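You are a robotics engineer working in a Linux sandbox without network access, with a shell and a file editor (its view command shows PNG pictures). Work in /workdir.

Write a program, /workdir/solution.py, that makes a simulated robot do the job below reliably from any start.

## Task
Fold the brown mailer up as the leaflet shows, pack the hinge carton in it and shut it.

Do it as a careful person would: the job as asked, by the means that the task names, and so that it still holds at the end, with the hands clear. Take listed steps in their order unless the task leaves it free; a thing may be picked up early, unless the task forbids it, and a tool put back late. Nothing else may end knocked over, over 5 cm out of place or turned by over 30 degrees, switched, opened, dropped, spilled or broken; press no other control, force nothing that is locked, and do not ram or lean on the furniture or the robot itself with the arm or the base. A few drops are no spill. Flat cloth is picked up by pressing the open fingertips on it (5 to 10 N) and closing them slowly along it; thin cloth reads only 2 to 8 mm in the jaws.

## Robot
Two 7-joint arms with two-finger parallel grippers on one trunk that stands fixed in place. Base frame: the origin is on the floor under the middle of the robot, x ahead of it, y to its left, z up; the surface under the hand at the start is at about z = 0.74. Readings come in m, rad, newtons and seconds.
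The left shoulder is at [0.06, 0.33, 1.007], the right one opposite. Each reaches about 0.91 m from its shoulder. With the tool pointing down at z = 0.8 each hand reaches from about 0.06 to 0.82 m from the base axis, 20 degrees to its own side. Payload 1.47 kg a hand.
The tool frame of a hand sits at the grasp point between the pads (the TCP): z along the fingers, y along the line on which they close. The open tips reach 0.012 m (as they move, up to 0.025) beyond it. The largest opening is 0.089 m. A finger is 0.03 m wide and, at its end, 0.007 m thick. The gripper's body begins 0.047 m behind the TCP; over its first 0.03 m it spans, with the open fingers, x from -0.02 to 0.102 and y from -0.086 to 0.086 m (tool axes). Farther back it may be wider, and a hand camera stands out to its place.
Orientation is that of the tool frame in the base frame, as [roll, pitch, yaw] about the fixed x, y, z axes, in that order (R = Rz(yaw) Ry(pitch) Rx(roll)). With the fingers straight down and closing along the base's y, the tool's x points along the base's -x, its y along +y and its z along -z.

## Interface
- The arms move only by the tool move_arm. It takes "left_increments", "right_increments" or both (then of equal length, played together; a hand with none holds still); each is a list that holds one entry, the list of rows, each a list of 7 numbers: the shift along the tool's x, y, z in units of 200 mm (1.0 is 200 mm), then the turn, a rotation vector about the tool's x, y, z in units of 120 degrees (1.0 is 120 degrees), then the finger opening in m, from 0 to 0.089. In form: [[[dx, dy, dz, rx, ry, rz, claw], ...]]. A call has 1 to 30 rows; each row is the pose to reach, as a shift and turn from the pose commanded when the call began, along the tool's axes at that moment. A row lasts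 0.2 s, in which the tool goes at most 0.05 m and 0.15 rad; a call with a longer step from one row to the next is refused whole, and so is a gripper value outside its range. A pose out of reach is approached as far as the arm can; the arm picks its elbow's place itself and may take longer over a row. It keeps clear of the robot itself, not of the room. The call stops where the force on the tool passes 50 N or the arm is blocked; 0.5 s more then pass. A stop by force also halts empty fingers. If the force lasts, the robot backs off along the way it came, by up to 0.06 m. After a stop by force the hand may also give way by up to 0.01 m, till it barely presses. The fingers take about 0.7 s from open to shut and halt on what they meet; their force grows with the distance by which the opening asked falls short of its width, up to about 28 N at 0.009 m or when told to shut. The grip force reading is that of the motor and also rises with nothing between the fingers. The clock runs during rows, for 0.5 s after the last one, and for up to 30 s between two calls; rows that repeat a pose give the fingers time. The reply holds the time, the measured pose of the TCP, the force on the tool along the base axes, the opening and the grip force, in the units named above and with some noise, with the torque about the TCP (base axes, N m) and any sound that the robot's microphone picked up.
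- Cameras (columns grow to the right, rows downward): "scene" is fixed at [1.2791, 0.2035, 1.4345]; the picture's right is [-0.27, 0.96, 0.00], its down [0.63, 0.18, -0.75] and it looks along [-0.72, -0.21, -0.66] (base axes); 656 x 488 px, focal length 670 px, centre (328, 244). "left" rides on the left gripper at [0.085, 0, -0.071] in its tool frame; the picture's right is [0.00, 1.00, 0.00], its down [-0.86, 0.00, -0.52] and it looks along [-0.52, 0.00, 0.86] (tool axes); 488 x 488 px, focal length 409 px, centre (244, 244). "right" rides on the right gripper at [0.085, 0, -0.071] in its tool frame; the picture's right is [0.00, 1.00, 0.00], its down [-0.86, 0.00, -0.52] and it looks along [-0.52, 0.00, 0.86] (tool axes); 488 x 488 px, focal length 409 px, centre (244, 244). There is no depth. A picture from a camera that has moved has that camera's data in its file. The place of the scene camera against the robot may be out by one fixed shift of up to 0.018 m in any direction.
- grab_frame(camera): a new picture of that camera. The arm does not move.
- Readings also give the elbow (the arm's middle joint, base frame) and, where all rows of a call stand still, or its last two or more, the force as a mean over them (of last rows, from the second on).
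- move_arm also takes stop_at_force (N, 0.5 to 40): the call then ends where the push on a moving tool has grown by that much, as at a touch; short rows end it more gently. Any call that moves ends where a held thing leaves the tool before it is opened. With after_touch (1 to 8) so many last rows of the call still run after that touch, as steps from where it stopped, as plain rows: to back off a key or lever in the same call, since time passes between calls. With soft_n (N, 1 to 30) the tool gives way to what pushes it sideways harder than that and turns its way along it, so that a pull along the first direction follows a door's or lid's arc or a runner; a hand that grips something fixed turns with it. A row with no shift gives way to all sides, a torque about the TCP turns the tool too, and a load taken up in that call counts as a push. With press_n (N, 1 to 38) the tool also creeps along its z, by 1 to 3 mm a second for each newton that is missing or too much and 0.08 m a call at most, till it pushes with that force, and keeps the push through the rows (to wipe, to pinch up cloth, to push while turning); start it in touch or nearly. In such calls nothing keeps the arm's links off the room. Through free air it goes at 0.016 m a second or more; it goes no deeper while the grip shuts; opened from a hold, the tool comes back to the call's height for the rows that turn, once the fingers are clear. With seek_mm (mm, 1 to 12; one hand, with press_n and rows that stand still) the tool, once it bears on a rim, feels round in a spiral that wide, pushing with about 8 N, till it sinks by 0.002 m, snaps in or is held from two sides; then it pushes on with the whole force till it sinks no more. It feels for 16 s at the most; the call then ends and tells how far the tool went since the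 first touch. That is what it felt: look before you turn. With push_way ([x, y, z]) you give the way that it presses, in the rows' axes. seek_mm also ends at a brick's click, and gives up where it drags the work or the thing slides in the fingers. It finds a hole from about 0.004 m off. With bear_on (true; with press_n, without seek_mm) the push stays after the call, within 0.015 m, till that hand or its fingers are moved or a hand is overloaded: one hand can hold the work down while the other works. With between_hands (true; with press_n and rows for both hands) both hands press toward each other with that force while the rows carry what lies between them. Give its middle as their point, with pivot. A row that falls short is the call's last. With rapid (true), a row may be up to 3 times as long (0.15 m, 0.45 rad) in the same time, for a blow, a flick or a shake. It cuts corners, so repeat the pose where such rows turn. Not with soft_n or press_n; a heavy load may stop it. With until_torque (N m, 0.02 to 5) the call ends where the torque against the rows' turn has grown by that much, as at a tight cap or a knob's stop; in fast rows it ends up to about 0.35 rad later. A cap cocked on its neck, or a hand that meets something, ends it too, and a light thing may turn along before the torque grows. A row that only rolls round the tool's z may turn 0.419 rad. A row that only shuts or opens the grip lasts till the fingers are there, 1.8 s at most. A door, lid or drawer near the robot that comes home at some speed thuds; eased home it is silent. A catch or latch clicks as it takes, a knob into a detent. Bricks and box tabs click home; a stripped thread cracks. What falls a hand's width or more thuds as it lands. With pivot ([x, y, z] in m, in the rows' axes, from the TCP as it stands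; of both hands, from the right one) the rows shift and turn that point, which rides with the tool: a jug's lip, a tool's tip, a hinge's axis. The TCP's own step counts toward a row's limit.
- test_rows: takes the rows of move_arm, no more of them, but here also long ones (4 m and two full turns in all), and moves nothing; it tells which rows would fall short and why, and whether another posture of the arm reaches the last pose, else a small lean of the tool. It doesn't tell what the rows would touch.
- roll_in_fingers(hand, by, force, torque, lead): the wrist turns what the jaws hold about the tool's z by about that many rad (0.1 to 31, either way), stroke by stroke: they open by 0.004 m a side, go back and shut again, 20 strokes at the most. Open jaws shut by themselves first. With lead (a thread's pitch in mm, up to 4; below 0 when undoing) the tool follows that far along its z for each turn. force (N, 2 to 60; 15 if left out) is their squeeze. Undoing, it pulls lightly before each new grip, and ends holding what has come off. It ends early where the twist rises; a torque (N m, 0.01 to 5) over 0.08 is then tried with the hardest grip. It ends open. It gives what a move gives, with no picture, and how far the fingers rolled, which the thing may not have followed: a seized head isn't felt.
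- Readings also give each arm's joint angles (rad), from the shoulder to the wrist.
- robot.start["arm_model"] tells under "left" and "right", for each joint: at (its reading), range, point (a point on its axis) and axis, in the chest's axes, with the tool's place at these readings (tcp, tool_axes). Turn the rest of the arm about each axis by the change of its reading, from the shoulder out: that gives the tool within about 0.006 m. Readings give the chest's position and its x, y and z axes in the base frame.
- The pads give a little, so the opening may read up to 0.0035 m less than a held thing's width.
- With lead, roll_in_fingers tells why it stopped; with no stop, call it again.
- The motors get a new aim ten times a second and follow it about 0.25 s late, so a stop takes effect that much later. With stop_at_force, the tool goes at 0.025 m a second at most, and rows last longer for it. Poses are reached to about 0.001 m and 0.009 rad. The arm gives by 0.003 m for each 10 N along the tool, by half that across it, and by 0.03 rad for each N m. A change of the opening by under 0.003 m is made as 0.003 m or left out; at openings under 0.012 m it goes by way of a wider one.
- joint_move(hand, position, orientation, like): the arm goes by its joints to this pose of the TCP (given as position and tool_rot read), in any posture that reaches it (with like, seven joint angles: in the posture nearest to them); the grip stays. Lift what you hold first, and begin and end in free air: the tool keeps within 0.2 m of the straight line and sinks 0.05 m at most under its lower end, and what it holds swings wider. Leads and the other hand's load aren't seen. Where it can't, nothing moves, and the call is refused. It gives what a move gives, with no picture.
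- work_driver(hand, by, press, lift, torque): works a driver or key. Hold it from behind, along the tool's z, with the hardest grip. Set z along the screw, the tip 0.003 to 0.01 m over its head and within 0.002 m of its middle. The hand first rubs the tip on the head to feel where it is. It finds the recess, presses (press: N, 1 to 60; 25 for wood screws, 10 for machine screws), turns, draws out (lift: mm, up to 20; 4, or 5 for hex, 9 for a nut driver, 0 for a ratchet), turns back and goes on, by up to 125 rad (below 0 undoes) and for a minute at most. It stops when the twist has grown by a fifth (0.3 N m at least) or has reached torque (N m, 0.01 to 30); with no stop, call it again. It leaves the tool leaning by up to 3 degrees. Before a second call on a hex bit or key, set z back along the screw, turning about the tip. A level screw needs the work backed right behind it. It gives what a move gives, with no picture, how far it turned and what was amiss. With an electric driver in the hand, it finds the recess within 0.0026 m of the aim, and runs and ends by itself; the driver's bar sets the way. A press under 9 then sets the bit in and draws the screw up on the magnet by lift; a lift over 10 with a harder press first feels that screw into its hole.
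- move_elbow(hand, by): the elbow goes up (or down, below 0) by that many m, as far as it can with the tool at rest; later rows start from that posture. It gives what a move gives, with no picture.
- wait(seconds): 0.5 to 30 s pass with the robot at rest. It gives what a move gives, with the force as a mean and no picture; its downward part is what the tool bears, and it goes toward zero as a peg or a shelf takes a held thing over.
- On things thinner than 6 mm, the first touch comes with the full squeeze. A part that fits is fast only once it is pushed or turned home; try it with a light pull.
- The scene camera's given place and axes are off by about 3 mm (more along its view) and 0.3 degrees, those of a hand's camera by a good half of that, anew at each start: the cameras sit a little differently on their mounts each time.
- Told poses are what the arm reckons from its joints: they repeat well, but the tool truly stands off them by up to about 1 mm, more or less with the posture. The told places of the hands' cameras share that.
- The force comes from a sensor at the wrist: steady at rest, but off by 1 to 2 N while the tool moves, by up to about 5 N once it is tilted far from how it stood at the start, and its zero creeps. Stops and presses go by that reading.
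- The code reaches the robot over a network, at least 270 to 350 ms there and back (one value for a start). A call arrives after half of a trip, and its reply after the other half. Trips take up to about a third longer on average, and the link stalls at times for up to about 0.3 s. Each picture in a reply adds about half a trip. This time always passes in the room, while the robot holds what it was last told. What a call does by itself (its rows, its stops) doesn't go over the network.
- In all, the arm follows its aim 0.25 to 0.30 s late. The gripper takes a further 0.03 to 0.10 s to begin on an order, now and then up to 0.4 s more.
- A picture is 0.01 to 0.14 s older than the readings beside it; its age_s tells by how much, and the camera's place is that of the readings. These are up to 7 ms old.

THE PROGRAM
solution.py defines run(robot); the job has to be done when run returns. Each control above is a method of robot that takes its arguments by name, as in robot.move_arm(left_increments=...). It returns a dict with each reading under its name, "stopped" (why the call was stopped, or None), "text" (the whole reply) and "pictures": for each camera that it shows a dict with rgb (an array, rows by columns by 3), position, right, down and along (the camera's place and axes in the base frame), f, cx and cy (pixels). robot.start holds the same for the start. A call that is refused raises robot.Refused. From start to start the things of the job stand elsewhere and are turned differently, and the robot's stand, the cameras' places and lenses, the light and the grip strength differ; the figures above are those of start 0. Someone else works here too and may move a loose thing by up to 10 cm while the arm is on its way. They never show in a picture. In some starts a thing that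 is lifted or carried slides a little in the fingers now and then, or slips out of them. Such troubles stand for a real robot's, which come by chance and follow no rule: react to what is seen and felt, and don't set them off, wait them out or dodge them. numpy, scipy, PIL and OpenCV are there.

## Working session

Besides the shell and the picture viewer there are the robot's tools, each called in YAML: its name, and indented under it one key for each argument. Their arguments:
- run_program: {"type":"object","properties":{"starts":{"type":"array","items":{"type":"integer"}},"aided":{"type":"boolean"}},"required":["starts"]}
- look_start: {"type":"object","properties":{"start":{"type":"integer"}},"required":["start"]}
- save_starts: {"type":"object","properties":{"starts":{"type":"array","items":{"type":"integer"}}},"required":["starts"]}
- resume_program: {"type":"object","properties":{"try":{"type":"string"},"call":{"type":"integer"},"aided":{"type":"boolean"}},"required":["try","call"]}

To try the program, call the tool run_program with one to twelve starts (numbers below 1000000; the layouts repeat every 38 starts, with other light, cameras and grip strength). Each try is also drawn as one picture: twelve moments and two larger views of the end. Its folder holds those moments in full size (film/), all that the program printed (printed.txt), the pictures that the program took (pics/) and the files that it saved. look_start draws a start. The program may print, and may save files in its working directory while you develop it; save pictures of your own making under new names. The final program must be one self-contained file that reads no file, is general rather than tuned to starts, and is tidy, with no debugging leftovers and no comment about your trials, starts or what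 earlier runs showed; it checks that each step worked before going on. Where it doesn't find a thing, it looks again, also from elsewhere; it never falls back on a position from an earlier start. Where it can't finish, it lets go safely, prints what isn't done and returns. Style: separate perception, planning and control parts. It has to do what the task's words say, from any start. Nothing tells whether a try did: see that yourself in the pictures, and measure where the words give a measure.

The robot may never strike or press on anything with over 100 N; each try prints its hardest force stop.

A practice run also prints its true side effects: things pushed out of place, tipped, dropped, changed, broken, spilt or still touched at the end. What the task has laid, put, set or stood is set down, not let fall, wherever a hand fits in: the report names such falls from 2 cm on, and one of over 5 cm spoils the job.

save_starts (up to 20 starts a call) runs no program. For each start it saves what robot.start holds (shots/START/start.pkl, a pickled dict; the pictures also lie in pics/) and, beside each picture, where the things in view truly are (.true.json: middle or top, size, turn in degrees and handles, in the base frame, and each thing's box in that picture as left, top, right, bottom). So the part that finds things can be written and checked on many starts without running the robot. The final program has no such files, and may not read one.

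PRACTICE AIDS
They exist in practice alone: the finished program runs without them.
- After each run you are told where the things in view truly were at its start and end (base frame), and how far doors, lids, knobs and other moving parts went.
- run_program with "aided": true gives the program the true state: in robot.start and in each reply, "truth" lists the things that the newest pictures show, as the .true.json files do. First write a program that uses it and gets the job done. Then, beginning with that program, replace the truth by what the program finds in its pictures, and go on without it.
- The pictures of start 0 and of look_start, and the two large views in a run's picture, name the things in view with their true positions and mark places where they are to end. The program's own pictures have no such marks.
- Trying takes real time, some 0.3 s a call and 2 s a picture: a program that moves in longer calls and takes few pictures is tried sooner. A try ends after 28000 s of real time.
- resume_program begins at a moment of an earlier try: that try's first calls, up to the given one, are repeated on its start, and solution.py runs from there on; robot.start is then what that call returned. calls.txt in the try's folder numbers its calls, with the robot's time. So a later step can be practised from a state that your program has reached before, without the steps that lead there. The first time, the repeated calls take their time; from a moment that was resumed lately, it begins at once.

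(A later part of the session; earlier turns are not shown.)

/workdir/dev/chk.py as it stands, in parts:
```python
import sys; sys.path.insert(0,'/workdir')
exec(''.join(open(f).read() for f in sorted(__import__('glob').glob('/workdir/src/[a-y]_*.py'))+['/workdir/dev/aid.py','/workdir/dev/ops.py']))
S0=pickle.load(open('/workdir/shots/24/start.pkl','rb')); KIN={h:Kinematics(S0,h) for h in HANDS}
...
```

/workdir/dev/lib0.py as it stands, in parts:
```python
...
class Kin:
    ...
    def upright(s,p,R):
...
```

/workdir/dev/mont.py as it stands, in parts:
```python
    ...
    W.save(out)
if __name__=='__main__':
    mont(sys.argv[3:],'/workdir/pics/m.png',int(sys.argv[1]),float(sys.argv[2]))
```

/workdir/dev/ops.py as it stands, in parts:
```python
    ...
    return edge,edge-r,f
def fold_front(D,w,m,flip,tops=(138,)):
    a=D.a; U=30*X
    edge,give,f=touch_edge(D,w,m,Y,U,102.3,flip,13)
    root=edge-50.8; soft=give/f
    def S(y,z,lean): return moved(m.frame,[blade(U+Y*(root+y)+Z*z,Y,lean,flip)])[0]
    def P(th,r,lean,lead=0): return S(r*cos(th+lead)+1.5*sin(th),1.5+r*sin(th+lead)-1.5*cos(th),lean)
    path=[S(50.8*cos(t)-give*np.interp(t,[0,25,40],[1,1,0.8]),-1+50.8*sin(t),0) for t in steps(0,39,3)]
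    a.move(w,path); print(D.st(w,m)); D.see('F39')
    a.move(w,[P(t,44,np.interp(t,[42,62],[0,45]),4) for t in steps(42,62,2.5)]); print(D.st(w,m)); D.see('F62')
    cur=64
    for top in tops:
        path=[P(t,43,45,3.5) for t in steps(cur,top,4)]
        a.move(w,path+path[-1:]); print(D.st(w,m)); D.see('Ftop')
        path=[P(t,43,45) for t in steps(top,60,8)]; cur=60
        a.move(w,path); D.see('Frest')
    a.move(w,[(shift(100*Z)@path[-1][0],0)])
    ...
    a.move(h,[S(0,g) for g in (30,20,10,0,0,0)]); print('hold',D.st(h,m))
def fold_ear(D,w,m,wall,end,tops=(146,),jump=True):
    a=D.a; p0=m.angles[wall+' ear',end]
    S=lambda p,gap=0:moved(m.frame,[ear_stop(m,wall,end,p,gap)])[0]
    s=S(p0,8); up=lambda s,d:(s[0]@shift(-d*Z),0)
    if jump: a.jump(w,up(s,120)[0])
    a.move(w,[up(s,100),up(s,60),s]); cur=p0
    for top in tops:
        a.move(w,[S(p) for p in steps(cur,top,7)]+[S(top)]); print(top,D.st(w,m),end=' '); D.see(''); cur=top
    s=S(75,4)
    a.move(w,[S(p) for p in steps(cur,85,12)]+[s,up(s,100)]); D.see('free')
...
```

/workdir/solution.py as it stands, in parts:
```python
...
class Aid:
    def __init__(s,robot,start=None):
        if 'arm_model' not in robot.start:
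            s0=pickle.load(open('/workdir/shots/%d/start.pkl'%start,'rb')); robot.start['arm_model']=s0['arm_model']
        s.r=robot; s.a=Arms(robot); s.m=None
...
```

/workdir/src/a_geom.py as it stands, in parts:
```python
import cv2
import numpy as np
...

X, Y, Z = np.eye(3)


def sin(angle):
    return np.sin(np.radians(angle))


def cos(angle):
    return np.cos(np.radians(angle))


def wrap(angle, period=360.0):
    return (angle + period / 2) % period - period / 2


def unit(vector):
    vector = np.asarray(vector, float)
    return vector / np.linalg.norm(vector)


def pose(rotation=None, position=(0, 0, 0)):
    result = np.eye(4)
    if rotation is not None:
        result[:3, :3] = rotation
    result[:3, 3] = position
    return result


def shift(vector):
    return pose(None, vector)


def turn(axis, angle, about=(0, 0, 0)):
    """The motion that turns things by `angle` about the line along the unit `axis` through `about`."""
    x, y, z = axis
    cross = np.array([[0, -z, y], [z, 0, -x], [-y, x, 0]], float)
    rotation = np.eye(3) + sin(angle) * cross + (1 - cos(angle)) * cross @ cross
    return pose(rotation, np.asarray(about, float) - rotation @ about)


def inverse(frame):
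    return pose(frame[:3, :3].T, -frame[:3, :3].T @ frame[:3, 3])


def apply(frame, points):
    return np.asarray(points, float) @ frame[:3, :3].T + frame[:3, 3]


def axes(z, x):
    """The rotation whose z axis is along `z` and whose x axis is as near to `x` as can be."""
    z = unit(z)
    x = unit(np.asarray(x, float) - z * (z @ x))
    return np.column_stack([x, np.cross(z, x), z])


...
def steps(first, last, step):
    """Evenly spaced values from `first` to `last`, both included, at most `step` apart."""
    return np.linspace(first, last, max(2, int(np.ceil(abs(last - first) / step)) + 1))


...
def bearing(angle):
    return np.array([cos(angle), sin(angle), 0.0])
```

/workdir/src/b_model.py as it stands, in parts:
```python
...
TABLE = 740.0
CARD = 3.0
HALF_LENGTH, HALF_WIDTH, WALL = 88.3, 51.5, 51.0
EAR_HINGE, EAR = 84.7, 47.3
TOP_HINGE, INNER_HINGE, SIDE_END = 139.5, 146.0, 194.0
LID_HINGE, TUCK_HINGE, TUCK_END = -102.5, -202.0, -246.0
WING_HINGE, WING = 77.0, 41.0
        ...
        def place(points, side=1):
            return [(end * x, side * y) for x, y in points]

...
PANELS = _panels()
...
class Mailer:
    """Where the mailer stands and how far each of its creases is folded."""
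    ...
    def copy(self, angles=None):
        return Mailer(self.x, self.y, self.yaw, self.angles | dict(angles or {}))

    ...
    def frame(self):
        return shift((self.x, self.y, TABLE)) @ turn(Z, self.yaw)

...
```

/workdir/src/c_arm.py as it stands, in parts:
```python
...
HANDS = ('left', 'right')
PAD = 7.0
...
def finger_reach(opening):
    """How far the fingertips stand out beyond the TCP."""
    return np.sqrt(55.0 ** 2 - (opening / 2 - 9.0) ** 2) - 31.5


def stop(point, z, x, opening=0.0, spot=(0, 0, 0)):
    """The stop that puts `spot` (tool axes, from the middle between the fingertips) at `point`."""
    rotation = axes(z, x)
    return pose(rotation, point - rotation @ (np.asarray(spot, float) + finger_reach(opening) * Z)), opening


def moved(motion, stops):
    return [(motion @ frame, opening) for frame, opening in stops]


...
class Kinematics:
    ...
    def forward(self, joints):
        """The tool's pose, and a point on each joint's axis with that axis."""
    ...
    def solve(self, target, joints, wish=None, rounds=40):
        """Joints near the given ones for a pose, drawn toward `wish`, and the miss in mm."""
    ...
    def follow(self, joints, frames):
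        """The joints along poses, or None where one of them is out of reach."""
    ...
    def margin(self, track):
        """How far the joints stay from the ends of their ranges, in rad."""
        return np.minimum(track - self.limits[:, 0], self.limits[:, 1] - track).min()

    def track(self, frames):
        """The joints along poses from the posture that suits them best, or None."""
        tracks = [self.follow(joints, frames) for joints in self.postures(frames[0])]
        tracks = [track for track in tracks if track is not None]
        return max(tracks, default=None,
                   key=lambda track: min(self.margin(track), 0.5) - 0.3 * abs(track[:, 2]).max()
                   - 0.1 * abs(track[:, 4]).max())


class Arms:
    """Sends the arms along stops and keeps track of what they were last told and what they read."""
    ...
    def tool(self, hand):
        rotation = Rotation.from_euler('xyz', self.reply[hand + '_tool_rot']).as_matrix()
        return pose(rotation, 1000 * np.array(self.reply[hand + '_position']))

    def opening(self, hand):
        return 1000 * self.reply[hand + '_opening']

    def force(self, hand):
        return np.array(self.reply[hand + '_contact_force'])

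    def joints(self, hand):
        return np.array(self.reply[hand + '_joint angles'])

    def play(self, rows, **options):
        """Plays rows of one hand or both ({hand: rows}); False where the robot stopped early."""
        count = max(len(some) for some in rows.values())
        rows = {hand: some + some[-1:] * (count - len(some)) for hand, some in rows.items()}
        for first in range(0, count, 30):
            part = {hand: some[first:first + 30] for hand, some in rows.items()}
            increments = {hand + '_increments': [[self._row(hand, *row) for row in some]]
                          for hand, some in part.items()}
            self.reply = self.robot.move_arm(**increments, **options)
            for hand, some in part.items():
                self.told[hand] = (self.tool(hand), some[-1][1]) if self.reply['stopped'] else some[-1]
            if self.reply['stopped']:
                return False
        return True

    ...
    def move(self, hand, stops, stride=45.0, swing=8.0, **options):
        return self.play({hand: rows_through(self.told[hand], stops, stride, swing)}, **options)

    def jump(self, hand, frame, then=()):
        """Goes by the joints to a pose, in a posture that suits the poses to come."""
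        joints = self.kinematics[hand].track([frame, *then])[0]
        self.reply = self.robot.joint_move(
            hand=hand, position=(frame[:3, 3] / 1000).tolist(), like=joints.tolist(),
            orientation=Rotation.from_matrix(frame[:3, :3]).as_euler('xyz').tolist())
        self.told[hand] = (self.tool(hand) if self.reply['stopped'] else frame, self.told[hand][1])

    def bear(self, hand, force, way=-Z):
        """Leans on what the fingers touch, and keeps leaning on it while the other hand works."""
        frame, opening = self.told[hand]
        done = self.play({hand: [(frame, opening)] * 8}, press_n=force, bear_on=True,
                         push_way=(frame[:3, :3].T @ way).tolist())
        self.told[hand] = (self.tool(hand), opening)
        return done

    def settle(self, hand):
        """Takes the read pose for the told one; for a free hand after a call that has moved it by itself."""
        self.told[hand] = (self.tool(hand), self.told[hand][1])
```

```bash
cd /workdir && mkdir -p old && cp -r src dev old/ && cat > src/e_strokes.py <<'EOF'


# ----------------------------------------------------------------------------------------------
# Planning, first part: the strokes of the fingers, as stops in the mailer's frame.
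# ----------------------------------------------------------------------------------------------

JAW = 45.0
TIP_CORNERS = np.array([(sx * (8 + 7 * cos(t)), sy * PAD, 7 * sin(t) - 7)
                        for sx in (1, -1) for sy in (1, -1) for t in steps(0, 90, 15)]
                       + [(sx * 8.5, sy * 13, -8) for sx in (1, -1) for sy in (1, -1)])


def leaning(toward, lean):
    """The z axis of a tool whose top leans toward a level direction."""
    return -cos(lean) * Z - sin(lean) * unit(toward)


def drawn_back(one, distance, opening=None):
    return one[0] @ shift(-distance * Z), one[1] if opening is None else opening


def raised(one, height, opening=None):
    return shift(height * Z) @ one[0], one[1] if opening is None else opening


def edge_at(point, way, lean, x, opening, offset):
    """Jaws that close along `way` and lean toward it; `offset` from their middle, the tip is at `point`."""
    rotation = axes(leaning(way, lean), x)
    return stop(point, rotation[:, 2], x, opening, (0, np.sign(rotation[:, 1] @ way) * offset, 0))


def poke(point, normal, z, x):
    """Shut fingers that touch a face with this outward normal, their middle over `point`."""
    depth = -(TIP_CORNERS @ (axes(z, x).T @ normal)).min()
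    return stop(point + depth * normal, z, x)


def pin(point, toward, lean, x):
    """Shut fingers just over a spot of card on which they are to lean."""
    return stop(np.array([*point, 8 + 10 * sin(lean)]), leaning(toward, lean), x)


def wall_grip(end, place=30.0, lean=25.0, flip=1):
    """Jaws shut on the front wall, near one end and leaning away from the other."""
    return stop(np.array([end * place, HALF_WIDTH, 18]), leaning(end * X, lean), flip * end * X, CARD)[0], 0.0


def front_blade(place, flip, y, z, lean=0.0):
    return edge_at(np.array([place, y, z]), Y, lean, flip * X, 0.0, -PAD)


def front_stroke(place, flip, begin=0.0, root=HALF_WIDTH, give=6.5):
    """Lifts the front wall's edge by friction, then slips under it and pushes the wall well past upright."""
    def under(angle, radius, lead):
        return front_blade(place, flip, root + radius * cos(angle + lead) + CARD / 2 * sin(angle),
                           radius * sin(angle + lead) + CARD / 2 * (1 - cos(angle)),
                           np.interp(angle, [42, 62], [0, 45]))

    lift = [front_blade(place, flip, root + WALL * cos(angle) - give * np.interp(angle, [25, 40], [1, 0.8]),
                        WALL * (sin(angle) - sin(begin)) - 1) for angle in steps(begin, 39, 3)]
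    push = [under(angle, np.interp(angle, [55, 70], [45.5, 43]), 3.7) for angle in
            (*steps(42, 62, 2.5), *steps(66, 138, 5), 138)]
    return lift, push, [under(angle, 43, 0) for angle in steps(130, 62, 12)]


def floor_tilt(grip):
    """Swings the floor up about the back wall's crease by the grip on the front wall."""
    return [(turn(X, angle, (0, -HALF_WIDTH, CARD / 2)) @ turn(X, -0.29 * angle, (0, HALF_WIDTH, CARD / 2)) @ grip[0],
             grip[1]) for angle in steps(0, 76, 5)]


def back_hook(mailer, place, flip, angle, load=1.0, gap=0.0):
    """Open jaws over the end of the tuck, with the back wall at this angle."""
    lid = mailer.angles['lid'] + load * np.interp(angle - mailer.angles['back'], [0, 45], [0, 8])
    panel = mailer.copy({'back': angle, 'lid': lid, 'tuck': 0.27 * lid}).panel('tuck')
    end = apply(panel, (place, TUCK_END, 0))
    point = end - (1.4 + gap) * Y - 20 * Z if panel[1, 1] > 0 else end + 20 * panel[:3, 1] + Y
    return edge_at(point, -Y, 7, flip * X, JAW, JAW / 2)


def back_stroke(mailer, place, flip):
    """Hooks the end of the tuck and draws the back wall, with the lid on it, well past upright."""
    begin = mailer.angles['back']
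    entry = back_hook(mailer, place, flip, begin, gap=20)
    leave = back_hook(mailer, place, flip, 72, 0, 12)
    return ([raised(entry, 70), entry]
            + [back_hook(mailer, place, flip, angle) for angle in (*steps(begin, 140, 5), 140)]
            + [back_hook(mailer, place, flip, angle, 0) for angle in steps(134, 72, 8)]
            + [leave, raised(leave, 70)])


def ear_poke(mailer, wall, end, angle, gap=0.0):
    side = 1 if wall == 'front' else -1
    sway = np.interp(angle, [0, 20, 60, 90, 120, 157], [0, 14, 10, 2, -3, -6]) if wall == 'back' else 0
    panel = mailer.panel(wall, mailer.angles[wall] + sway)
    out, inward, up = end * X, panel[:3, 2], side * panel[:3, 1]
    along, normal = cos(angle) * out + sin(angle) * inward, sin(angle) * out - cos(angle) * inward
    if wall == 'back':
        marks = [0, 60, 90, 120, 157]
        z = -unit(Z + np.interp(angle, marks, [0.72, 0.72, 0.68, 0.5, 0.3]) * out
                  + np.interp(angle, marks, [-0.1, 0.3, 0.45, 0.48, 0.5]) * Y)
    else:
        z = -unit(up + np.interp(angle, [100, 157], [0.45, 0.3]) * out)
    point = (apply(panel, (end * EAR_HINGE, side * HALF_WIDTH, CARD / 2)) + 23 * up
             + np.interp(angle, [0, 90, 146], [33, 31, 33]) * along + (CARD / 2 + gap) * normal)
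    return poke(point, normal, z, out)


def ear_stroke(mailer, wall, end):
    """Pushes an ear nearly flat against its wall, so that it springs back to square."""
    begin = max(0.0, mailer.angles[wall + ' ear', end] - 10)
    entry, leave = ear_poke(mailer, wall, end, begin, 8), ear_poke(mailer, wall, end, 75, 4)
    angles = (*steps(begin, 157, 9), 157, *steps(145, 85, 15))
    return ([drawn_back(entry, 110), entry] + [ear_poke(mailer, wall, end, angle) for angle in angles]
            + [leave, drawn_back(leave, 110)])


def side_angles(end, outer, roll=None):
    bend = np.interp(outer, [0, 16, 35], [0, 10.5, 7.5]) if roll is None else roll / 2
    return {('outer', end): outer, ('top', end): bend, ('inner', end): bend}


def side_jaw(end, point, lean=0.0):
    """Open jaws with the back of the finger that is nearer to the box at `point`."""
    return edge_at(np.asarray(point, float), end * X, lean, Y, JAW, -JAW / 2 - PAD)


def side_lift(end, give=6.0, offset=0.0):
    """Lifts a side's edge by friction and pushes the outer wall upright."""
    stroke = []
    for outer in (*steps(0, 24, 1.5), *steps(27, 90, 4)):
        angles = side_angles(end, outer)
        slope = sum(angles.values())
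        panel = Mailer(0, 0, 0, angles).panel(('inner', end))
        point = (apply(panel, (end * (SIDE_END - np.interp(slope, [45, 62, 95], [0, 5, 10])), 22, 0))
                 + end * (offset - give * np.interp(outer, [25, 60], [1, 0.4])) * X
                 - np.interp(slope, [45, 62], [1.5, 0]) * Z)
        stroke.append(side_jaw(end, point, np.interp(slope, [42, 65, 90, 105], [0, 42, 42, 35])))
    return stroke


def side_roll(end, offset=0.0):
    """Rolls the inner wall over and down with one finger while the other comes to back the outer wall."""
    stroke, way = [], end * X
    for roll in steps(22, 180, 8):
        panel = Mailer(0, 0, 0, side_angles(end, 90, roll)).panel(('inner', end))
        lean = np.interp(roll, [20, 90, 135, 180], [35, 25, 14, 0])
        point = apply(panel, (end * (INNER_HINGE + np.interp(roll, [20, 90, 140], [38, 36, 33])),
                              np.interp(roll, [20, 90], [22, 8]), 0))
        if roll < 90 + lean:
            point = point + PAD * (cos(lean) * way - sin(lean) * Z)
        opening = JAW if roll < 90 else min(JAW, (HALF_LENGTH + CARD / 2 - point @ way) / cos(lean))
        stroke.append(edge_at(point + offset * way, way, lean, Y, opening, -opening / 2))
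    return stroke


def tuck_grip(mailer, end, angle, flip):
    """Jaws shut on the tuck from one side."""
    panel = mailer.panel('tuck', angle)
    return stop(apply(panel, (end * 50, TUCK_HINGE - 26, CARD / 2)), -end * X, flip * panel[:3, 1], CARD)[0], 0.0


def wing_jaw(mailer, end, angle, rise, flip, gap=0.0):
    """Open jaws from the side: one finger is on the wing, the other behind the lid."""
    panel = mailer.panel('lid')
    out, up, inward = end * X, -panel[:3, 1], panel[:3, 2]
    point = (apply(panel, (end * WING_HINGE, LID_HINGE - 42, CARD / 2))
             + np.interp(angle, [0, 90, 160], [33, 32, 30]) * (cos(angle) * out + sin(angle) * inward)
             + (CARD / 2 + gap) * (sin(angle) * out - cos(angle) * inward) - PAD * (angle < 90) * inward)
    opening = JAW if angle < 100 else min(JAW, (point - panel[:3, 3]) @ inward)
    z = -cos(rise) * out - sin(rise) * up
    rotation = axes(z, flip * up)
    corner = (8 * flip, np.sign(rotation[:, 1] @ inward) * opening / 2, -7) - 7 * rotation.T @ out
    return stop(point, z, flip * up, opening, corner)


def wing_stroke(mailer, end, rise, flip):
    """Pushes a wing round and pinches it nearly flat against the lid, so that it springs back to square."""
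    begin = max(0.0, mailer.angles['wing', end] - 15)
    entry, leave = wing_jaw(mailer, end, begin, rise, flip, 9), wing_jaw(mailer, end, 70, rise, flip, 6)
    angles = (*steps(begin, 162, 9), 162, 162, *steps(150, 80, 14))
    return ([drawn_back(entry, 70), entry] + [wing_jaw(mailer, end, angle, rise, flip) for angle in angles]
            + [leave, drawn_back(leave, 70)])
EOF
cat > src/f_planner.py <<'EOF'


# ----------------------------------------------------------------------------------------------
# Planning, second part: what the arms can reach and what they have to keep clear of.
# A rating of 1 or more means room enough, and one under 0 a collision.
# ----------------------------------------------------------------------------------------------

class Block:
    """A box-shaped thing in the room."""

    def __init__(self, frame, size):
        self.frame, self.half = frame, np.asarray(size, float) / 2

    def distance(self, points):
        excess = abs(apply(inverse(self.frame), points)) - self.half
        return np.linalg.norm(np.maximum(excess, 0), axis=1) + np.minimum(excess.max(axis=1), 0)


def gripper_balls(frame, opening):
    """Balls (x, y, z, radius) that roughly fill the gripper; the fingers come first."""
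    tip, half = finger_reach(opening), opening / 2
    balls = [(0, side * (half + out), tip - back, radius)
             for out, back, radius in ((4, 10, 10), (7, 30, 13), (25, 64, 22)) for side in (1, -1)]
    balls += [(5, 25, -75, 30), (5, -25, -75, 30), (0, 0, -125, 45), (0, 0, -185, 45), (0, 0, -247, 46),
              (-36, 0, -99, 24), (55, 0, -90, 14), (93, 0, -80, 28)]
    balls = np.array(balls, float)
    return np.column_stack([apply(frame, balls[:, :3]), balls[:, 3]])


def arm_balls(kinematics, joints, opening):
    tool, points, _ = kinematics.forward(joints)
    links = [np.column_stack([np.linspace(first, last, count), np.full(count, radius)])
             for first, last, count, radius in ((points[1], points[3], 5, 58), (points[3], points[4], 8, 50),
                                                (points[4], apply(tool, (0, 0, -247)), 3, 48))]
    return np.vstack([gripper_balls(tool, opening), *links])


def gap_between(balls, others):
    distances = np.linalg.norm(balls[:, None, :3] - others[None, :, :3], axis=2)
    return (distances - balls[:, 3:] - others[:, 3]).min()


def card_balls(mailer):
    rims = [np.linspace(rim, np.roll(rim, 1, axis=0), 4, endpoint=False).reshape(-1, 3)
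            for rim in map(mailer.outline, PANELS)]
    points = np.vstack(rims)
    return np.column_stack([points, np.full(len(points), CARD)])


def thinned(stops, count=10):
    return [stops[int(round(k))] for k in np.linspace(0, len(stops) - 1, min(count, len(stops)))]


def best(options, rate):
    """The first option with room enough, or else the one with the most room."""
    rated = []
    for option in options:
        rated.append((rate(option), option))
        if rated[-1][0] >= 1:
            break
    rating, option = max(rated, key=lambda pair: pair[0])
    if rating < 0:
        raise Trouble('there is no room for the arms')
    return option


class Planner:
    def __init__(self, arms, things):
        self.arms, self.things = arms, things

    def body(self, hand):
        return arm_balls(self.arms.kinematics[hand], self.arms.joints(hand), self.arms.opening(hand))

    def room(self, balls, ignore=()):
        """The least gap between balls and the things on the table."""
        return min([(block.distance(balls[:, :3]) - balls[:, 3]).min()
                    for name, block in self.things.items() if name not in ignore], default=np.inf)

    def sweep(self, hand, stops, onward=False, ignore=()):
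        """Rates one arm on its way along stops, and gives the balls that it fills at each."""
        kinematics, stops = self.arms.kinematics[hand], thinned(stops)
        frames = [frame for frame, _ in stops]
        track = kinematics.follow(self.arms.joints(hand), frames) if onward else kinematics.track(frames)
        if track is None:
            return -np.inf, None
        bodies = [arm_balls(kinematics, joints, opening) for joints, (_, opening) in zip(track, stops)]
        lowest = min((body[4:, 2] - body[4:, 3]).min() for body in bodies) - TABLE
        return min((kinematics.margin(track) - 0.08) / 0.22, kinematics.slack(track) / 20, (lowest + 2) / 6,
                   self.room(np.vstack(bodies), ignore) / 25), bodies

    def rate(self, hand, stops, other=None, ignore=()):
        """Rates a stroke while the other arm fills the balls `other`."""
        rating, bodies = self.sweep(hand, stops, ignore=ignore)
        if rating < 0 or other is None:
            return rating
        return min(rating, (gap_between(np.vstack(bodies), other) + 5) / 20)

    @staticmethod
    def slide(mailer, station):
        """Places of the mailer on its way to a station: it goes away from the leaflet before it turns."""
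        turning = wrap(station.yaw - mailer.yaw)
        way = np.hypot(station.x - mailer.x, station.y - mailer.y)
        places = []
        for share in steps(0, 1, 1 / max(2, way / 15, abs(turning) / 4)):
            along, about = min(1, share / 0.4), max(0, (share - 0.2) / 0.8)
            places.append(Mailer(mailer.x + along * (station.x - mailer.x), mailer.y + along * (station.y - mailer.y),
                                 mailer.yaw + about * turning, mailer.angles))
        return places

    def rate_slide(self, hand, grip, mailer, station, onward=True):
        """Rates sliding the mailer to a station by a grip, and gives the balls that the arm fills there."""
        places = thinned(self.slide(mailer, station))
        rating, bodies = self.sweep(hand, [(place.frame @ grip[0], grip[1]) for place in places], onward)
        if rating < 0:
            return rating, None
        gaps = [self.room(card_balls(place)) for place in places]
        return min(rating, gaps[-1] / 15, 1 + (min(gaps) - min(gaps[0] - 2, 15)) / 15), bodies[-1]

    def route(self, hand, goal, mailer, ignore=()):
        """Joints by way of which an arm gets to the joints `goal` without touching anything."""
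        kinematics, begin = self.arms.kinematics[hand], self.arms.joints(hand)
        others = np.vstack([self.body(other_hand(hand)), card_balls(mailer)])

        def lifted(joints):
            tool = kinematics.forward(joints)[0]
            return kinematics.solve(shift(max(40, TABLE + 330 - tool[2, 3]) * Z) @ tool, joints)[0]

        def gaps(joints):
            body = arm_balls(kinematics, joints, self.arms.opening(hand))
            return [self.room(body, ignore), gap_between(body, others), (body[:, 2] - body[:, 3]).min() - TABLE]

        needed = np.minimum(30, np.minimum(gaps(begin), gaps(goal)) - 3)

        def rate(route):
            along = [gaps(joints) for first, last in zip([begin, *route], route)
                     for joints in np.linspace(first, last, 4 + int(abs(last - first).max() / 0.15))]
            return 1 + ((np.min(along, axis=0) - needed) / np.maximum(needed, 10)).min()

        rest = kinematics.track([rest_pose(hand)])[0]
        out, into = lifted(begin), lifted(goal)
        return best([[goal], [out, goal], [into, goal], [out, into, goal], [rest, goal], [out, rest, into, goal]], rate)


def other_hand(hand):
    return HANDS[hand == 'left']


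def rest_pose(hand):
    return pose(axes(-Z, X), (400, 380 if hand == 'left' else -380, TABLE + 370))
EOF
python - <<'EOF'
s=open('/workdir/src/c_arm.py').read()
s=s.replace('''    def track(self, frames):''','''    def slack(self, track):
        """How much farther the arm could stretch, in mm."""
        links = np.linalg.norm(self.points[3] - self.points[1]) + np.linalg.norm(self.points[4] - self.points[3])
        return links - max(np.linalg.norm(self.forward(joints)[1][4] - self.shoulder) for joints in track)

    def track(self, frames):''')
old=s[s.index("    def jump(self"):s.index("    def bear(self")]
s=s.replace(old,'''    def jump(self, hand, frame, joints):
        """Goes by the joints to a pose, in the posture nearest to `joints`."""
        self.reply = self.robot.joint_move(
            hand=hand, position=(frame[:3, 3] / 1000).tolist(), like=joints.tolist(),
            orientation=Rotation.from_matrix(frame[:3, :3]).as_euler('xyz').tolist())
        self.told[hand] = (self.tool(hand) if self.reply['stopped'] else frame, self.told[hand][1])
        return not self.reply['stopped']

''')
open('/workdir/src/c_arm.py','w').write(s)
s=open('/workdir/src/a_geom.py').read()
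s=s.replace('''X, Y, Z = np.eye(3)

''','''X, Y, Z = np.eye(3)


class Trouble(Exception):
    """Something that keeps a step of the job from being done."""

''')
open('/workdir/src/a_geom.py','w').write(s)
EOF
python - <<'EOF'
import glob,pickle
exec(''.join(open(f).read() for f in sorted(glob.glob('/workdir/src/[a-y]_*.py'))))
S0=pickle.load(open('/workdir/shots/24/start.pkl','rb'))
k=Kinematics(S0,'left')
print(np.linalg.norm(k.points[3]-k.points[1]),np.linalg.norm(k.points[4]-k.points[3]))
for q4 in (-0.05,0.1,0.2,0.3,0.4,0.5,0.6,0.8,1.0,1.2,3.0,3.15):
    q=k.home.copy(); q[3]=q4; print(q4,round(np.linalg.norm(k.forward(q)[1][4]-k.shoulder)),end='; ')
EOF
```

```text
297.6204647046557 351.0886140532826
-0.05 632; 0.1 641; 0.2 645; 0.3 648; 0.4 649; 0.5 648; 0.6 645; 0.8 636; 1.0 620; 1.2 598; 3.0 181; 3.15 137; 
```

```bash
cd /workdir && python - <<'EOF'
s=open('/workdir/src/f_planner.py').read()
old=s[s.index("def thinned("):s.index("def best(")]
s=s.replace(old,'''def thinned(stops):
    """The stops that differ enough to be worth a check."""
    kept = [stops[0]]
    for one in stops[1:-1]:
        step = inverse(kept[-1][0]) @ one[0]
        if np.linalg.norm(step[:3, 3]) > 30 or np.trace(step[:3, :3]) < 1 + 2 * cos(9):
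            kept.append(one)
    return kept + stops[1:][-1:]


''')
old=s[s.index("    def rate_slide("):s.index("    def route(")]
s=s.replace(old,'''    def rate_slide(self, hand, grip, mailer, station, then=(), onward=True):
        """Rates sliding the mailer to a station by a grip, and gives the balls that the arm fills last."""
        places = self.slide(mailer, station)
        stops = [(place.frame @ grip[0], grip[1]) for place in places] + moved(station.frame, then)
        rating, bodies = self.sweep(hand, stops, onward)
        if rating < 0:
            return rating, None
        gaps = [self.room(card_balls(place)) for place in places[::2] + [station]]
        return min(rating, gaps[-1] / 15, 1 + (min(gaps) - min(gaps[0] - 2, 15)) / 15), bodies[-1]

    def stations(self, mailer, here=True):
        """Places for the mailer clear of the leaflet, with its lid toward the robot; the likeliest first."""
        if here:
            yield mailer
        y = self.things['leaflet'].frame[1, 3] + 372
        offsets = [(dx, dy, turning) for dx in (0, -40, 40) for dy in (0, 20) for turning in (0, -15, 15, -30, 30)]
        for dx, dy, turning in sorted(offsets, key=lambda one: abs(one[0]) / 35 + one[1] / 11 + abs(one[2]) / 15):
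            yield Mailer(480 + dx, y + dy, -90 + turning, mailer.angles)

''')
open('/workdir/src/f_planner.py','w').write(s)
EOF
cat > src/g_job.py <<'EOF'


# ----------------------------------------------------------------------------------------------
# Control. With the lid toward the robot, each hand works on the end of the mailer on its side
# while the other holds the front wall.
# ----------------------------------------------------------------------------------------------

WORKER = {1: 'right', -1: 'left'}


class Job:
    def __init__(self, arms, eyes):
        self.arms, self.eyes = arms, eyes
        self.mailer, things = eyes.survey()
        self.planner = Planner(arms, things)
        self.grips = {}

    # Moves that all steps share. Their stops are in the mailer's frame.

    def look(self):
        self.mailer = self.eyes.mailer(self.mailer)

    def placed(self, stops):
        return moved(self.mailer.frame, stops)

    def travel(self, hand, stops, ignore=()):
        """Takes a free hand to the first of these stops (base frame) in a posture that suits them all."""
        kinematics = self.arms.kinematics[hand]
        track = kinematics.track([frame for frame, _ in thinned(stops)])
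        if track is None:
            raise Trouble('the hand cannot get there')
        if abs(stops[0][1] - self.arms.told[hand][1]) > 3:
            self.arms.play({hand: [(self.arms.told[hand][0], stops[0][1])]})
        for joints in self.planner.route(hand, track[0], self.mailer, ignore):
            frame = stops[0][0] if np.array_equal(joints, track[0]) else kinematics.forward(joints)[0]
            if not self.arms.jump(hand, frame, joints):
                raise Trouble('the hand was stopped on its way')

    def reach(self, hand, stops):
        self.travel(hand, self.placed(stops))

    def stroke(self, hand, stops, **options):
        if not self.arms.move(hand, self.placed(stops), **options):
            raise Trouble(self.arms.reply['stopped'])

    def where(self, hand):
        """The told stop of a hand, in the mailer's frame."""
        return inverse(self.mailer.frame) @ self.arms.told[hand][0], self.arms.told[hand][1]

    def push(self, hand):
        return self.mailer.frame[:3, :3].T @ self.arms.force(hand)

    def bear_on(self, hand, spot, force):
        self.reach(hand, [raised(spot, 110), spot])
        self.stroke(hand, [raised(spot, 12), spot])
        self.arms.bear(hand, force)

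    def ease_off(self, hand):
        self.stroke(hand, [raised(self.where(hand), height) for height in (25, 120)])
        self.arms.settle(hand)

    def take_hold(self, hand, grip, then=()):
        """Grips the front wall, which may lean outward."""
        aside = shift(30 * cos(self.mailer.angles['front']) * Y)
        opening = 24.0 if self.grips else 44.0
        entry = [(aside @ drawn_back(grip, distance)[0], opening) for distance in (120, 50, 0)]
        self.travel(hand, self.placed(entry) + list(then))
        self.stroke(hand, entry[1:] + [(grip[0], opening * share) for share in (0.7, 0.45, 0.2, 0, 0)])
        if not 0.3 < self.arms.opening(hand) < 5:
            raise Trouble('the front wall is not in the jaws')
        self.grips[hand] = grip

    def let_go(self, hand):
        del self.grips[hand]
        here = self.where(hand)[0], 20.0 if self.grips else 32.0
        self.stroke(hand, [here] * 3 + [drawn_back(here, 120)])
        self.arms.settle(hand)

    def hand_over(self, hand, place=30.0):
        """Has this hand hold the front wall in place of the other."""
        if hand not in self.grips:
            self.take_hold(hand, wall_grip(1 if hand == WORKER[1] else -1, place))
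        if other_hand(hand) in self.grips:
            self.let_go(other_hand(hand))

    def slide_to(self, station):
        if station is not self.mailer:
            (hand, grip), = self.grips.items()
            stops = [(place.frame @ grip[0], grip[1]) for place in self.planner.slide(self.mailer, station)]
            if not self.arms.move(hand, stops):
                raise Trouble(self.arms.reply['stopped'])
            self.mailer = station
            self.look()

    def set_up(self, hand, strokes):
        """Slides the mailer to where the hand has room for one of these strokes, and says for which."""
        holder = other_hand(hand)

        def rate(option):
            station, variant = option
            rating, body = self.planner.rate_slide(holder, self.grips[holder], self.mailer, station)
            return min(rating, self.planner.rate(hand, moved(station.frame, strokes[variant]), body))

        station, variant = best(itertools.product(self.planner.stations(self.mailer), strokes), rate)
        self.slide_to(station)
        return variant

    def feel_edge(self, hand, stop_at, way, reach, force, stiffness):
        """Presses a fingertip on an edge that faces `way`, about `reach` out; gives how far out it is told then."""
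        self.stroke(hand, [stop_at(reach + 12, 20), stop_at(reach + 12, 5), stop_at(reach + 11, -1)])
        free = self.push(hand) @ way
        reach -= 0.85 * force / stiffness
        for _ in range(6):
            self.stroke(hand, [stop_at(reach, -1)], stride=4)
            felt = self.push(hand) @ way - free
            if abs(felt - force) < 0.15 * force:
                return reach, (self.arms.tool(hand)[:3, 3] - self.arms.told[hand][0][:3, 3]) @ self.mailer.frame[:3, :3] @ way
            reach -= np.clip((force - felt) / stiffness, -4, 5)
        raise Trouble('the edge of the card is not where it was seen')

    # The steps of the leaflet.

    def fold_front(self):
        def whole(place, flip):
            return [front_blade(place, flip, 115, 110)] + sum(front_stroke(place, flip), [])

        place, flip = best(itertools.product((30, -30), (1, -1)),
                           lambda option: self.planner.rate('left', self.placed(whole(*option))))
        swept = np.vstack(self.planner.sweep('left', self.placed(whole(place, flip)))[1])
        spots = [pin((place, -15), bearing(toward), lean, bearing(toward + roll))
                 for lean, rolls in ((20, (0, 90, -90)), (33, (90, -90)), (45, (90, -90)))
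                 for toward in (-90, -125, -155) for roll in rolls]
        spot = best(spots, lambda one: self.planner.rate('right', self.placed([raised(one, 110), one]), swept))
        self.reach('left', whole(place, flip))
        self.bear_on('right', spot, 26)
        reach, give = self.feel_edge('left', lambda y, z: front_blade(place, flip, y, z), Y, HALF_WIDTH + WALL, 13, 1.8)
        lift, push, back = front_stroke(place, flip, 0, reach + give - WALL, give)
        self.stroke('left', lift + push + back + [raised(back[-1], 90)])
        self.ease_off('right')
        self.look()

    def break_back(self):
        """Starts the back wall's crease: the wall is pinned and the floor swung up."""
        spots = [pin((55, -75), bearing(toward), 42, bearing(toward + roll)) for toward in (-30, -55) for roll in (-90, 90)]
        grips = [wall_grip(-1, 30, lean, flip) for lean in (10, 30) for flip in (-1, 1)]

        def rate(option):
            station, grip = option
            rating, body = self.planner.rate_slide('left', grip, self.mailer, station, floor_tilt(grip), False)
            return min(rating, rate_spot(station, spots[0], body))

        def rate_spot(station, spot, body):
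            return self.planner.rate('right', moved(station.frame, [raised(spot, 110), spot]), body)

        station, grip = best(itertools.product(self.planner.stations(self.mailer, False), grips), rate)
        self.travel('right', [(rest_pose('right'), 0.0)])
        self.take_hold('left', grip, [(place.frame @ grip[0], 0.0) for place in self.planner.slide(self.mailer, station)]
                       + moved(station.frame, floor_tilt(grip)))
        self.slide_to(station)
        tilt = floor_tilt(grip)
        self.bear_on('right', spots[0], 24)
        self.stroke('left', tilt + tilt[:5:-2] + [tilt[6]])
        self.ease_off('right')
        self.stroke('left', tilt[5::-1])
        self.look()

    def fold_back(self):
        spots = [pin((122, 10), X, 45, roll * Y) for roll in (1, -1)]

        def rate(option):
            station, flip, spot = option
            rating, _ = self.planner.rate_slide('left', self.grips['left'], self.mailer, station)
            pinning, bodies = self.planner.sweep('right', moved(station.frame, [raised(spot, 110), spot]))
            if min(rating, pinning) < 0:
                return -1
            stroke = moved(station.frame, back_stroke(self.mailer, 35, flip))
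            return min(rating, pinning, self.planner.rate('left', stroke, bodies[-1]))

        station, flip, spot = best(itertools.product(self.planner.stations(self.mailer), (-1,), spots), rate)
        self.slide_to(station)
        self.bear_on('right', spot, 18)
        self.let_go('left')
        stroke = back_stroke(self.mailer, 35, flip)
        self.reach('left', stroke)
        self.stroke('left', stroke[1:])
        self.look()
        self.take_hold('left', wall_grip(-1))
        self.ease_off('right')

    def fold_ear(self, wall, end):
        hand = WORKER[end]
        self.hand_over(other_hand(hand))
        self.set_up(hand, {0: ear_stroke(self.mailer, wall, end)})
        stroke = ear_stroke(self.mailer, wall, end)
        self.reach(hand, stroke)
        self.stroke(hand, stroke[1:])
        self.look()

    def roll_side(self, end):
        hand = WORKER[end]
        self.hand_over(other_hand(hand))
        whole = [side_jaw(end, (end * (SIDE_END + 12), 22, 90))] + side_lift(end) + side_roll(end)
        self.set_up(hand, {0: whole})
        self.reach(hand, whole)
        reach, give = self.feel_edge(hand, lambda u, z: side_jaw(end, (end * u, 22, z)), end * X, SIDE_END, 6, 0.9)
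        offset = reach + 2 * give - SIDE_END
        self.stroke(hand, side_lift(end, 2 * give, offset))
        roll = side_roll(end, offset)
        self.stroke(hand, roll + [(roll[-1][0], 0.0)] * 3)
        loose = roll[-1][0], 24.0
        self.stroke(hand, [loose] * 3 + [raised(loose, 110)])
        self.look()
EOF
sed -i 's/^import cv2/import itertools\n\nimport cv2/' src/a_geom.py
cat > dev/aid.py <<'EOF'


# ---------------- practice helpers
import pickle, json, time
np.set_printoptions(precision=1,suppress=True,linewidth=200)
TN={'front wall':'front','back wall':'back','lid':'lid','tuck flap':'tuck'}
for e_,w_ in ((1,'left'),(-1,'right')):
    for a_,b_ in (('front ear','front ear'),('back ear','back ear'),('outer wall','outer'),('wall top','top'),('inner wall','inner'),('lid wing','wing')): TN[w_+' '+a_]=(b_,e_)
def short(n): return n if isinstance(n,str) else ''.join(w[0] for w in n[0].split())+('+' if n[1]>0 else '-')
def show(m): return '(%.1f %.1f %.1f) '%(m.x,m.y,m.yaw)+' '.join('%s=%.0f'%(short(k),v) for k,v in m.angles.items() if abs(v)>2.5)
def from_truth(things,old=None):
    T={t['name'].replace('brown mailer ',''):t for t in things}
    m=old.copy() if old else Mailer(0,0,0)
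    for k,t in T.items():
        if k in TN: m.angles[TN[k]]=t['now']
    m.tilt=None
    if 'brown mailer' in T:
        t=T['brown mailer']; m.x,m.y,m.yaw=t['centre'][0]*1000,t['centre'][1]*1000,wrap(t['yaw']+180); m.tilt=t['tilt']
    m.T=T
    return m
def true_things(T,m):
    l=T.get('mailer leaflet',{'centre':[0.62,-0.154,0.873],'yaw':180}); c=T.get('hinge carton')
    out={'leaflet':Block(shift((l['centre'][0]*1e3,l['centre'][1]*1e3+12,873))@turn(Z,wrap(l['yaw'],180))@turn(X,31.8),(420,6,312))}
    if c: out['carton']=Block(shift(np.array(c['centre'])*1e3)@turn(Z,c['yaw']),(100,50,26))
    return out
class TrueEyes:
    def __init__(s,robot,arms): s.r=robot; s.a=arms
    def truth(s,cams=('scene',)):
        return sum((s.r.grab_frame(camera=c).get('truth',[]) for c in cams),[])
    def survey(s):
        m=from_truth(s.truth(('scene','left','right'))); print('survey',show(m)); return m,true_things(m.T,m)
    def mailer(s,old,tag=''):
        m=from_truth(s.truth(),old); print('  see',tag,'t=%.0f'%s.a.reply['clock'],'tilt',m.tilt,show(m)); return m
class LoudArms(Arms):
    job=None; loud=True
    def st(s,h):
        m=s.job.mailer; I=inverse(m.frame); T=s.tool(h); g=s.opening(h); txt=s.reply['text']; extra=''
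        for w in ('short','click','thud','crack'):
            if w in txt: extra+=' ['+txt[max(0,txt.find(w)-40):txt.find(w)+40].replace('\n',' ')+']'
        return '%s%s F%s g%.1f'%(h[0],apply(I@T,(0,0,finger_reach(g))),I[:3,:3]@s.force(h),g)+(' STOP '+s.reply['stopped'][:80] if s.reply['stopped'] else '')+extra
    def play(s,rows,**o):
        r=Arms.play(s,rows,**o)
        if s.loud or not r or 'short' in s.reply['text']: print('   ',' | '.join(s.st(h) for h in rows))
        return r
def practice(robot,start=24,grips=None):
    if 'arm_model' not in robot.start:
        robot.start['arm_model']=pickle.load(open('/workdir/shots/%d/start.pkl'%start,'rb'))['arm_model']
    arms=LoudArms(robot); job=Job(arms,TrueEyes(robot,arms)); arms.job=job
    for h in (grips or ()):
        arms.told[h]=(arms.told[h][0],0.0); job.grips[h]=job.where(h)
    return job
def do(job,name,*args,loud=False):
    job.arms.loud=loud; t=time.process_time(); print('--',name,args); getattr(job,name)(*args); print('   cpu %.1f'%(time.process_time()-t))
EOF
cat > dev/fake.py <<'EOF'
"""offline dry run: a robot that goes exactly where it is told; the mailer does what is expected"""
import sys,glob; sys.path.insert(0,'/workdir')
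exec(''.join(open(f).read() for f in sorted(glob.glob('/workdir/src/[a-y]_*.py'))+['/workdir/dev/aid.py']))
class FakeRobot:
    def __init__(s,n):
        s.start=pickle.load(open('/workdir/shots/%d/start.pkl'%n,'rb')); s.n=n
        s.k={h:Kinematics(s.start,h) for h in HANDS}; s.q={h:np.array(s.start[h+'_joint angles']) for h in HANDS}
        s.T={h:s.k[h].forward(s.q[h])[0] for h in HANDS}; s.g={h:88. for h in HANDS}; s.t=0; s.bad=[]; s.jumps=0
    def reply(s):
        r=dict(clock=s.t,stopped=None,text='')
        for h in HANDS:
            r[h+'_position']=s.T[h][:3,3]/1e3; r[h+'_tool_rot']=Rotation.from_matrix(s.T[h][:3,:3]).as_euler('xyz'); r[h+'_joint angles']=s.q[h]
            r[h+'_opening']=max(s.g[h],2.5)/1e3; r[h+'_contact_force']=np.zeros(3)
        return r
    def move_arm(s,**k):
        for h in HANDS:
            if h+'_increments' in k:
                T0=s.T[h]; rows=k[h+'_increments'][0]
                for r in rows:
                    s.T[h]=T0@pose(Rotation.from_rotvec(np.radians(120*np.array(r[3:6]))).as_matrix(),200*np.array(r[:3])); s.g[h]=r[6]*1e3
                    s.q[h],e=s.k[h].solve(s.T[h],s.q[h])
                    if e>1: s.bad.append((h,round(e)))
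        s.t+=0.2*len(rows)+0.9; return s.reply()
    def joint_move(s,hand,position,orientation,like):
        s.T[hand]=pose(Rotation.from_euler('xyz',orientation).as_matrix(),np.array(position)*1e3); s.q[hand]=np.array(like); s.t+=2.2; s.jumps+=1; return s.reply()
class FakeEyes:
    def __init__(s,n):
        th=[]
        for c in ('scene','left','right'):
            d=json.load(open(f'/workdir/shots/{n}/pics/000_{c}.true.json')); th+=d if isinstance(d,list) else d.get('things',d)
        s.m=from_truth(th); s.next={}
    def survey(s): return s.m,true_things(s.m.T,s.m)
    def mailer(s,old,*a): return old.copy()
LOG=[]
_best=best
def best(options,rate):
    seen=[]
    def r(o):
        seen.append(rate(o)); return seen[-1]
    try: return _best(options,r)
    finally:
        if max(seen)<0.99: LOG.append('%s:%.2f/%d'%(sys._getframe(1).f_code.co_name,max(seen),len(seen)))
def dry(n,steps_):
    r=FakeRobot(n); a=Arms(r); j=Job(a,FakeEyes(n)); j.feel_edge=lambda hand,stop_at,way,reach,force,st:(j.stroke(hand,[stop_at(reach,-1)]),(reach-force/st,force/1.8))[1]
    out=[]; t=time.time(); last=None
    for name,args,after in steps_:
        LOG.clear()
        try: getattr(j,name)(*args)
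        except Trouble as e: out.append('%s%s FAILS %s %s'%(name,args,e,LOG)); break
        j.mailer.angles|=after; p=(round(j.mailer.x),round(j.mailer.y),round(j.mailer.yaw))
        if LOG or r.bad or p!=last: out.append('%s%s%s%s%s'%(name,''.join(str(x)[:2] for x in args),p if p!=last else '',LOG or '',r.bad[:2] or '')); r.bad=[]; last=p
    print(n,'t=%.0f jumps %d cpu %.0f'%(r.t,r.jumps,time.time()-t),' '.join(out),flush=True)
STEPS=[('fold_front',(),{'front':76}),('break_back',(),{'back':29,'front':90}),('fold_back',(),{'back':70})]
STEPS+=[('fold_ear',(w,e),{(w+' ear',e):86,'back':60}) for e in (1,-1) for w in ('back','front')]
STEPS+=[('roll_side',(e,),{('outer',e):90,('top',e):90,('inner',e):90,'back':86}) for e in (-1,1)]
if __name__=='__main__':
    for n in sys.argv[1:]: dry(int(n),STEPS)
EOF
python dev/fake.py 24 0 1 3 11 33
```

```text
24 t=195 jumps 18 cpu 7 fold_front(566, 59, 1) break_back(480, 80, -120) fold_back(480, 80, -90) fold_earba1(480, 80, -105)
0 t=187 jumps 17 cpu 3 fold_front(587, 49, -4) break_back(480, 80, -90) fold_earba1(480, 80, -105)
1 t=200 jumps 21 cpu 7 fold_front(656, 236, -24)['fold_front:0.93/4'] break_back(480, 230, -105) fold_back(520, 230, -75) fold_earba1(480, 230, -105)
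3 t=28 jumps 3 cpu 1 fold_front(590, -43, -10) break_back() FAILS the hand cannot get there []
11 t=195 jumps 18 cpu 21 fold_front(536, 232, 28) break_back(480, 230, -90)['break_back:0.76/120'] fold_back(520, 230, -75) fold_earba1(480, 230, -105)
33 t=186 jumps 17 cpu 4 fold_front(516, -19, -54) break_back(480, 30, -105) fold_earba1(480, 50, -90)
```

```bash
cd /workdir && cat > mk.sh <<'EOF'
#!/bin/sh
cd /workdir; cat src/[a-y]_*.py dev/aid.py dev/$1.py > solution.py; python -c "import solution"
EOF
cat >> dev/aid.py <<'EOF'
def chunks(job,hand,stops,cuts,cams=('scene',)):
    cuts=[0]+list(cuts)+[len(stops)]
    for a,b in zip(cuts,cuts[1:]):
        if b>a:
            job.arms.move(hand,job.placed(stops[a:b])); job.eyes.mailer(job.mailer,'@%d'%b)
EOF
cat > dev/e11.py <<'EOF'
def run(robot):
    j=practice(robot)
    do(j,'fold_front',loud=True); print('truth in move reply:', 'truth' in j.arms.reply)
    do(j,'break_back'); do(j,'fold_back')
    for e in (1,-1):
        for w in ('back','front'): do(j,'fold_ear',w,e)
EOF
./mk.sh e11
```

```text
(no output)
```

run_program:
  starts: [24]
  aided: true

```text
start 24: the program crashed; ended at 55 s after 20 calls; force stops 0; side effects: rb box front is still touched; picture: runs/023_start24/film.png
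truly, at the start (base frame, m): brown mailer middle [0.566, 0.059, 0.741], turned -179.0 degrees; hinge carton middle [0.816, -0.001, 0.753], turned -17.0 degrees; brown mailer inside top [0.567, 0.055, 0.743], turned -179.0 degrees; mailer leaflet middle [0.55, -0.304, 0.873], turned 180.0 degrees; brown mailer right front ear middle [0.457, 0.132, 0.741], turned to -0.0 degrees (shut 90.0, open 0.0); brown mailer right wall top middle [0.424, 0.056, 0.741], turned to -0.0 degrees (shut 90.0, open 0.0); brown mailer right inner wall middle [0.396, 0.055, 0.741], turned to 0.0 degrees (shut 90.0, open 0.0); brown mailer right outer wall middle [0.452, 0.057, 0.741], turned to -0.0 degrees (shut 90.0, open 0.0); brown mailer front wall middle [0.565, 0.136, 0.741], turned to 0.0 degrees (shut 90.0, open 0.0); brown mailer right lid wing middle [0.475, -0.096, 0.741], turned to 0.0 degrees (shut 90.0, open 0.0); brown mailer tuck flap middle [0.572, -0.165, 0.741], turned to -0.0 degrees (shut 90.0, open 0.0); brown mailer right back ear middle [0.461, -0.019, 0.741], turned to 0.0 degrees (shut 90.0, open 0.0); brown mailer lid middle [0.57, -0.093, 0.741], turned to -0.0 degrees (shut 90.0, open 0.0); brown mailer back wall middle [0.568, -0.018, 0.741], turned to -0.0 degrees (shut 90.0, open 0.0); brown mailer left front ear middle [0.672, 0.138, 0.741], turned to -0.0 degrees (shut 90.0, open 0.0); brown mailer left lid wing middle [0.665, -0.092, 0.741], turned to 0.0 degrees (shut 90.0, open 0.0)
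truly, at the end (base frame, m): brown mailer middle [0.569, 0.014, 0.742], turned -175.0 degrees; hinge carton middle [0.822, -0.005, 0.753], turned -13.0 degrees; brown mailer inside top [0.57, 0.01, 0.743], turned -175.0 degrees; brown mailer front wall middle [0.563, 0.09, 0.746], turned to 9.9 degrees (shut 90.0, open 0.0); brown mailer right front ear middle [0.456, 0.08, 0.745], turned to -0.0 degrees (shut 90.0, open 0.0); brown mailer right outer wall middle [0.456, 0.004, 0.742], turned to 0.3 degrees (shut 90.0, open 0.0); brown mailer left front ear middle [0.67, 0.098, 0.745], turned to 0.0 degrees (shut 90.0, open 0.0); brown mailer right wall top middle [0.427, 0.002, 0.742], turned to 0.0 degrees (shut 90.0, open 0.0); brown mailer right inner wall middle [0.399, -0.001, 0.742], turned to 0.0 degrees (shut 90.0, open 0.0); brown mailer left outer wall middle [0.683, 0.023, 0.742], turned to 0.2 degrees (shut 90.0, open 0.0); brown mailer back wall middle [0.576, -0.063, 0.742], turned to -0.5 degrees (shut 90.0, open 0.0); brown mailer right back ear middle [0.469, -0.071, 0.742], turned to 0.0 degrees (shut 90.0, open 0.0); brown mailer left wall top middle [0.712, 0.026, 0.742], turned to -0.0 degrees (shut 90.0, open 0.0); brown mailer left back ear middle [0.683, -0.053, 0.742], turned to 0.0 degrees (shut 90.0, open 0.0); brown mailer left inner wall middle [0.74, 0.028, 0.742], turned to -0.0 degrees (shut 90.0, open 0.0); brown mailer lid middle [0.582, -0.138, 0.742], turned to -0.2 degrees (shut 90.0, open 0.0)
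truly, parts that move: brown mailer right front ear turns from 90 (shut) to 0 (open) degrees: -0 at the start, -0 to -0 on the way, -0 at the end; brown mailer right wall top turns from 90 (shut) to 0 (open) degrees: -0 at the start, -0 to -0 on the way, 0 at the end; brown mailer right inner wall turns from 90 (shut) to 0 (open) degrees: 0 at the start, 0 to 0 on the way, 0 at the end; brown mailer right outer wall turns from 90 (shut) to 0 (open) degrees: -0 at the start, -0 to 0.3 on the way, 0.3 at the end; brown mailer front wall turns from 90 (shut) to 0 (open) degrees: 0 at the start, 0 to 14.6 on the way, 9.9 at the end; brown mailer right lid wing turns from 90 (shut) to 0 (open) degrees: 0 at the start, 0 to 0 on the way, -0 at the end; brown mailer tuck flap turns from 90 (shut) to 0 (open) degrees: -0 at the start, -0 to -0 on the way, -0 at the end; brown mailer right back ear turns from 90 (shut) to 0 (open) degrees: 0 at the start, 0 to 0 on the way, 0 at the end
survey (566.0 59.0 1.0) 
-- fold_front ()
    l[-146.5  145.6  266.6] F[ 0.1 -0.  -0.1] g0.0
    r[-142.4 -234.1  303.4] F[-0.3 -0.1  0.1] g0.0
    r[ 29.5 -15.5  11.2] F[ 0.1 -0.1 -0.1] g0.0
    r[ 33.4 -13.7   8.9] F[-9.  -5.9 26.6] g0.0
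    l[ 29.8 120.   -0.2] F[0.3 0.5 2.9] g0.0
    l[ 30.1 111.2  -0.1] F[-1.7 10.6  5.9] g0.0
    l[ 30.2 111.1  -0.1] F[-2.9 12.5  6.6] g0.0
    l[ 29.   79.8 123.4] F[0.  0.1 0.3] g0.0
    r[ 30.6 -15.1 110.3] F[-0.1  0.5  0.2] g0.0
  see  t=38 tilt 0 (569.0 61.0 1.0) front=15
   cpu 0.4
truth in move reply: True
-- break_back ()
Traceback (most recent call last):
  File "solution.py", line 976, in run
    do(j,'break_back'); do(j,'fold_back')
    ~~^^^^^^^^^^^^^^^^
  File "solution.py", line 967, in do
    job.arms.loud=loud; t=time.process_time(); print('--',name,args); getattr(job,name)(*args); print('   cpu %.1f'%(time.process_time()-t))
                                                                      ~~~~~~~~~~~~~~~~~^^^^^^^
  File "solution.py", line 859, in break_back
    self.take_hold('left', grip, [(place.frame @ grip[0], 0.0) for place in self.planner.slide(self.mailer, station)]
    ~~~~~~~~~~~~~~^^^^^^^^^^^^^^^^^^^^^^^^^^^^^^^^^^^^^^^^^^^^^^^^^^^^^^^^^^^^^^^^^^^^^^^^^^^^^^^^^^^^^^^^^^^^^^^^^^^
  File "solution.py", line 772, in take_hold
    raise Trouble('the front wall is not in the jaws')
<run_path>.Trouble: the front wall is not in the jaws
```

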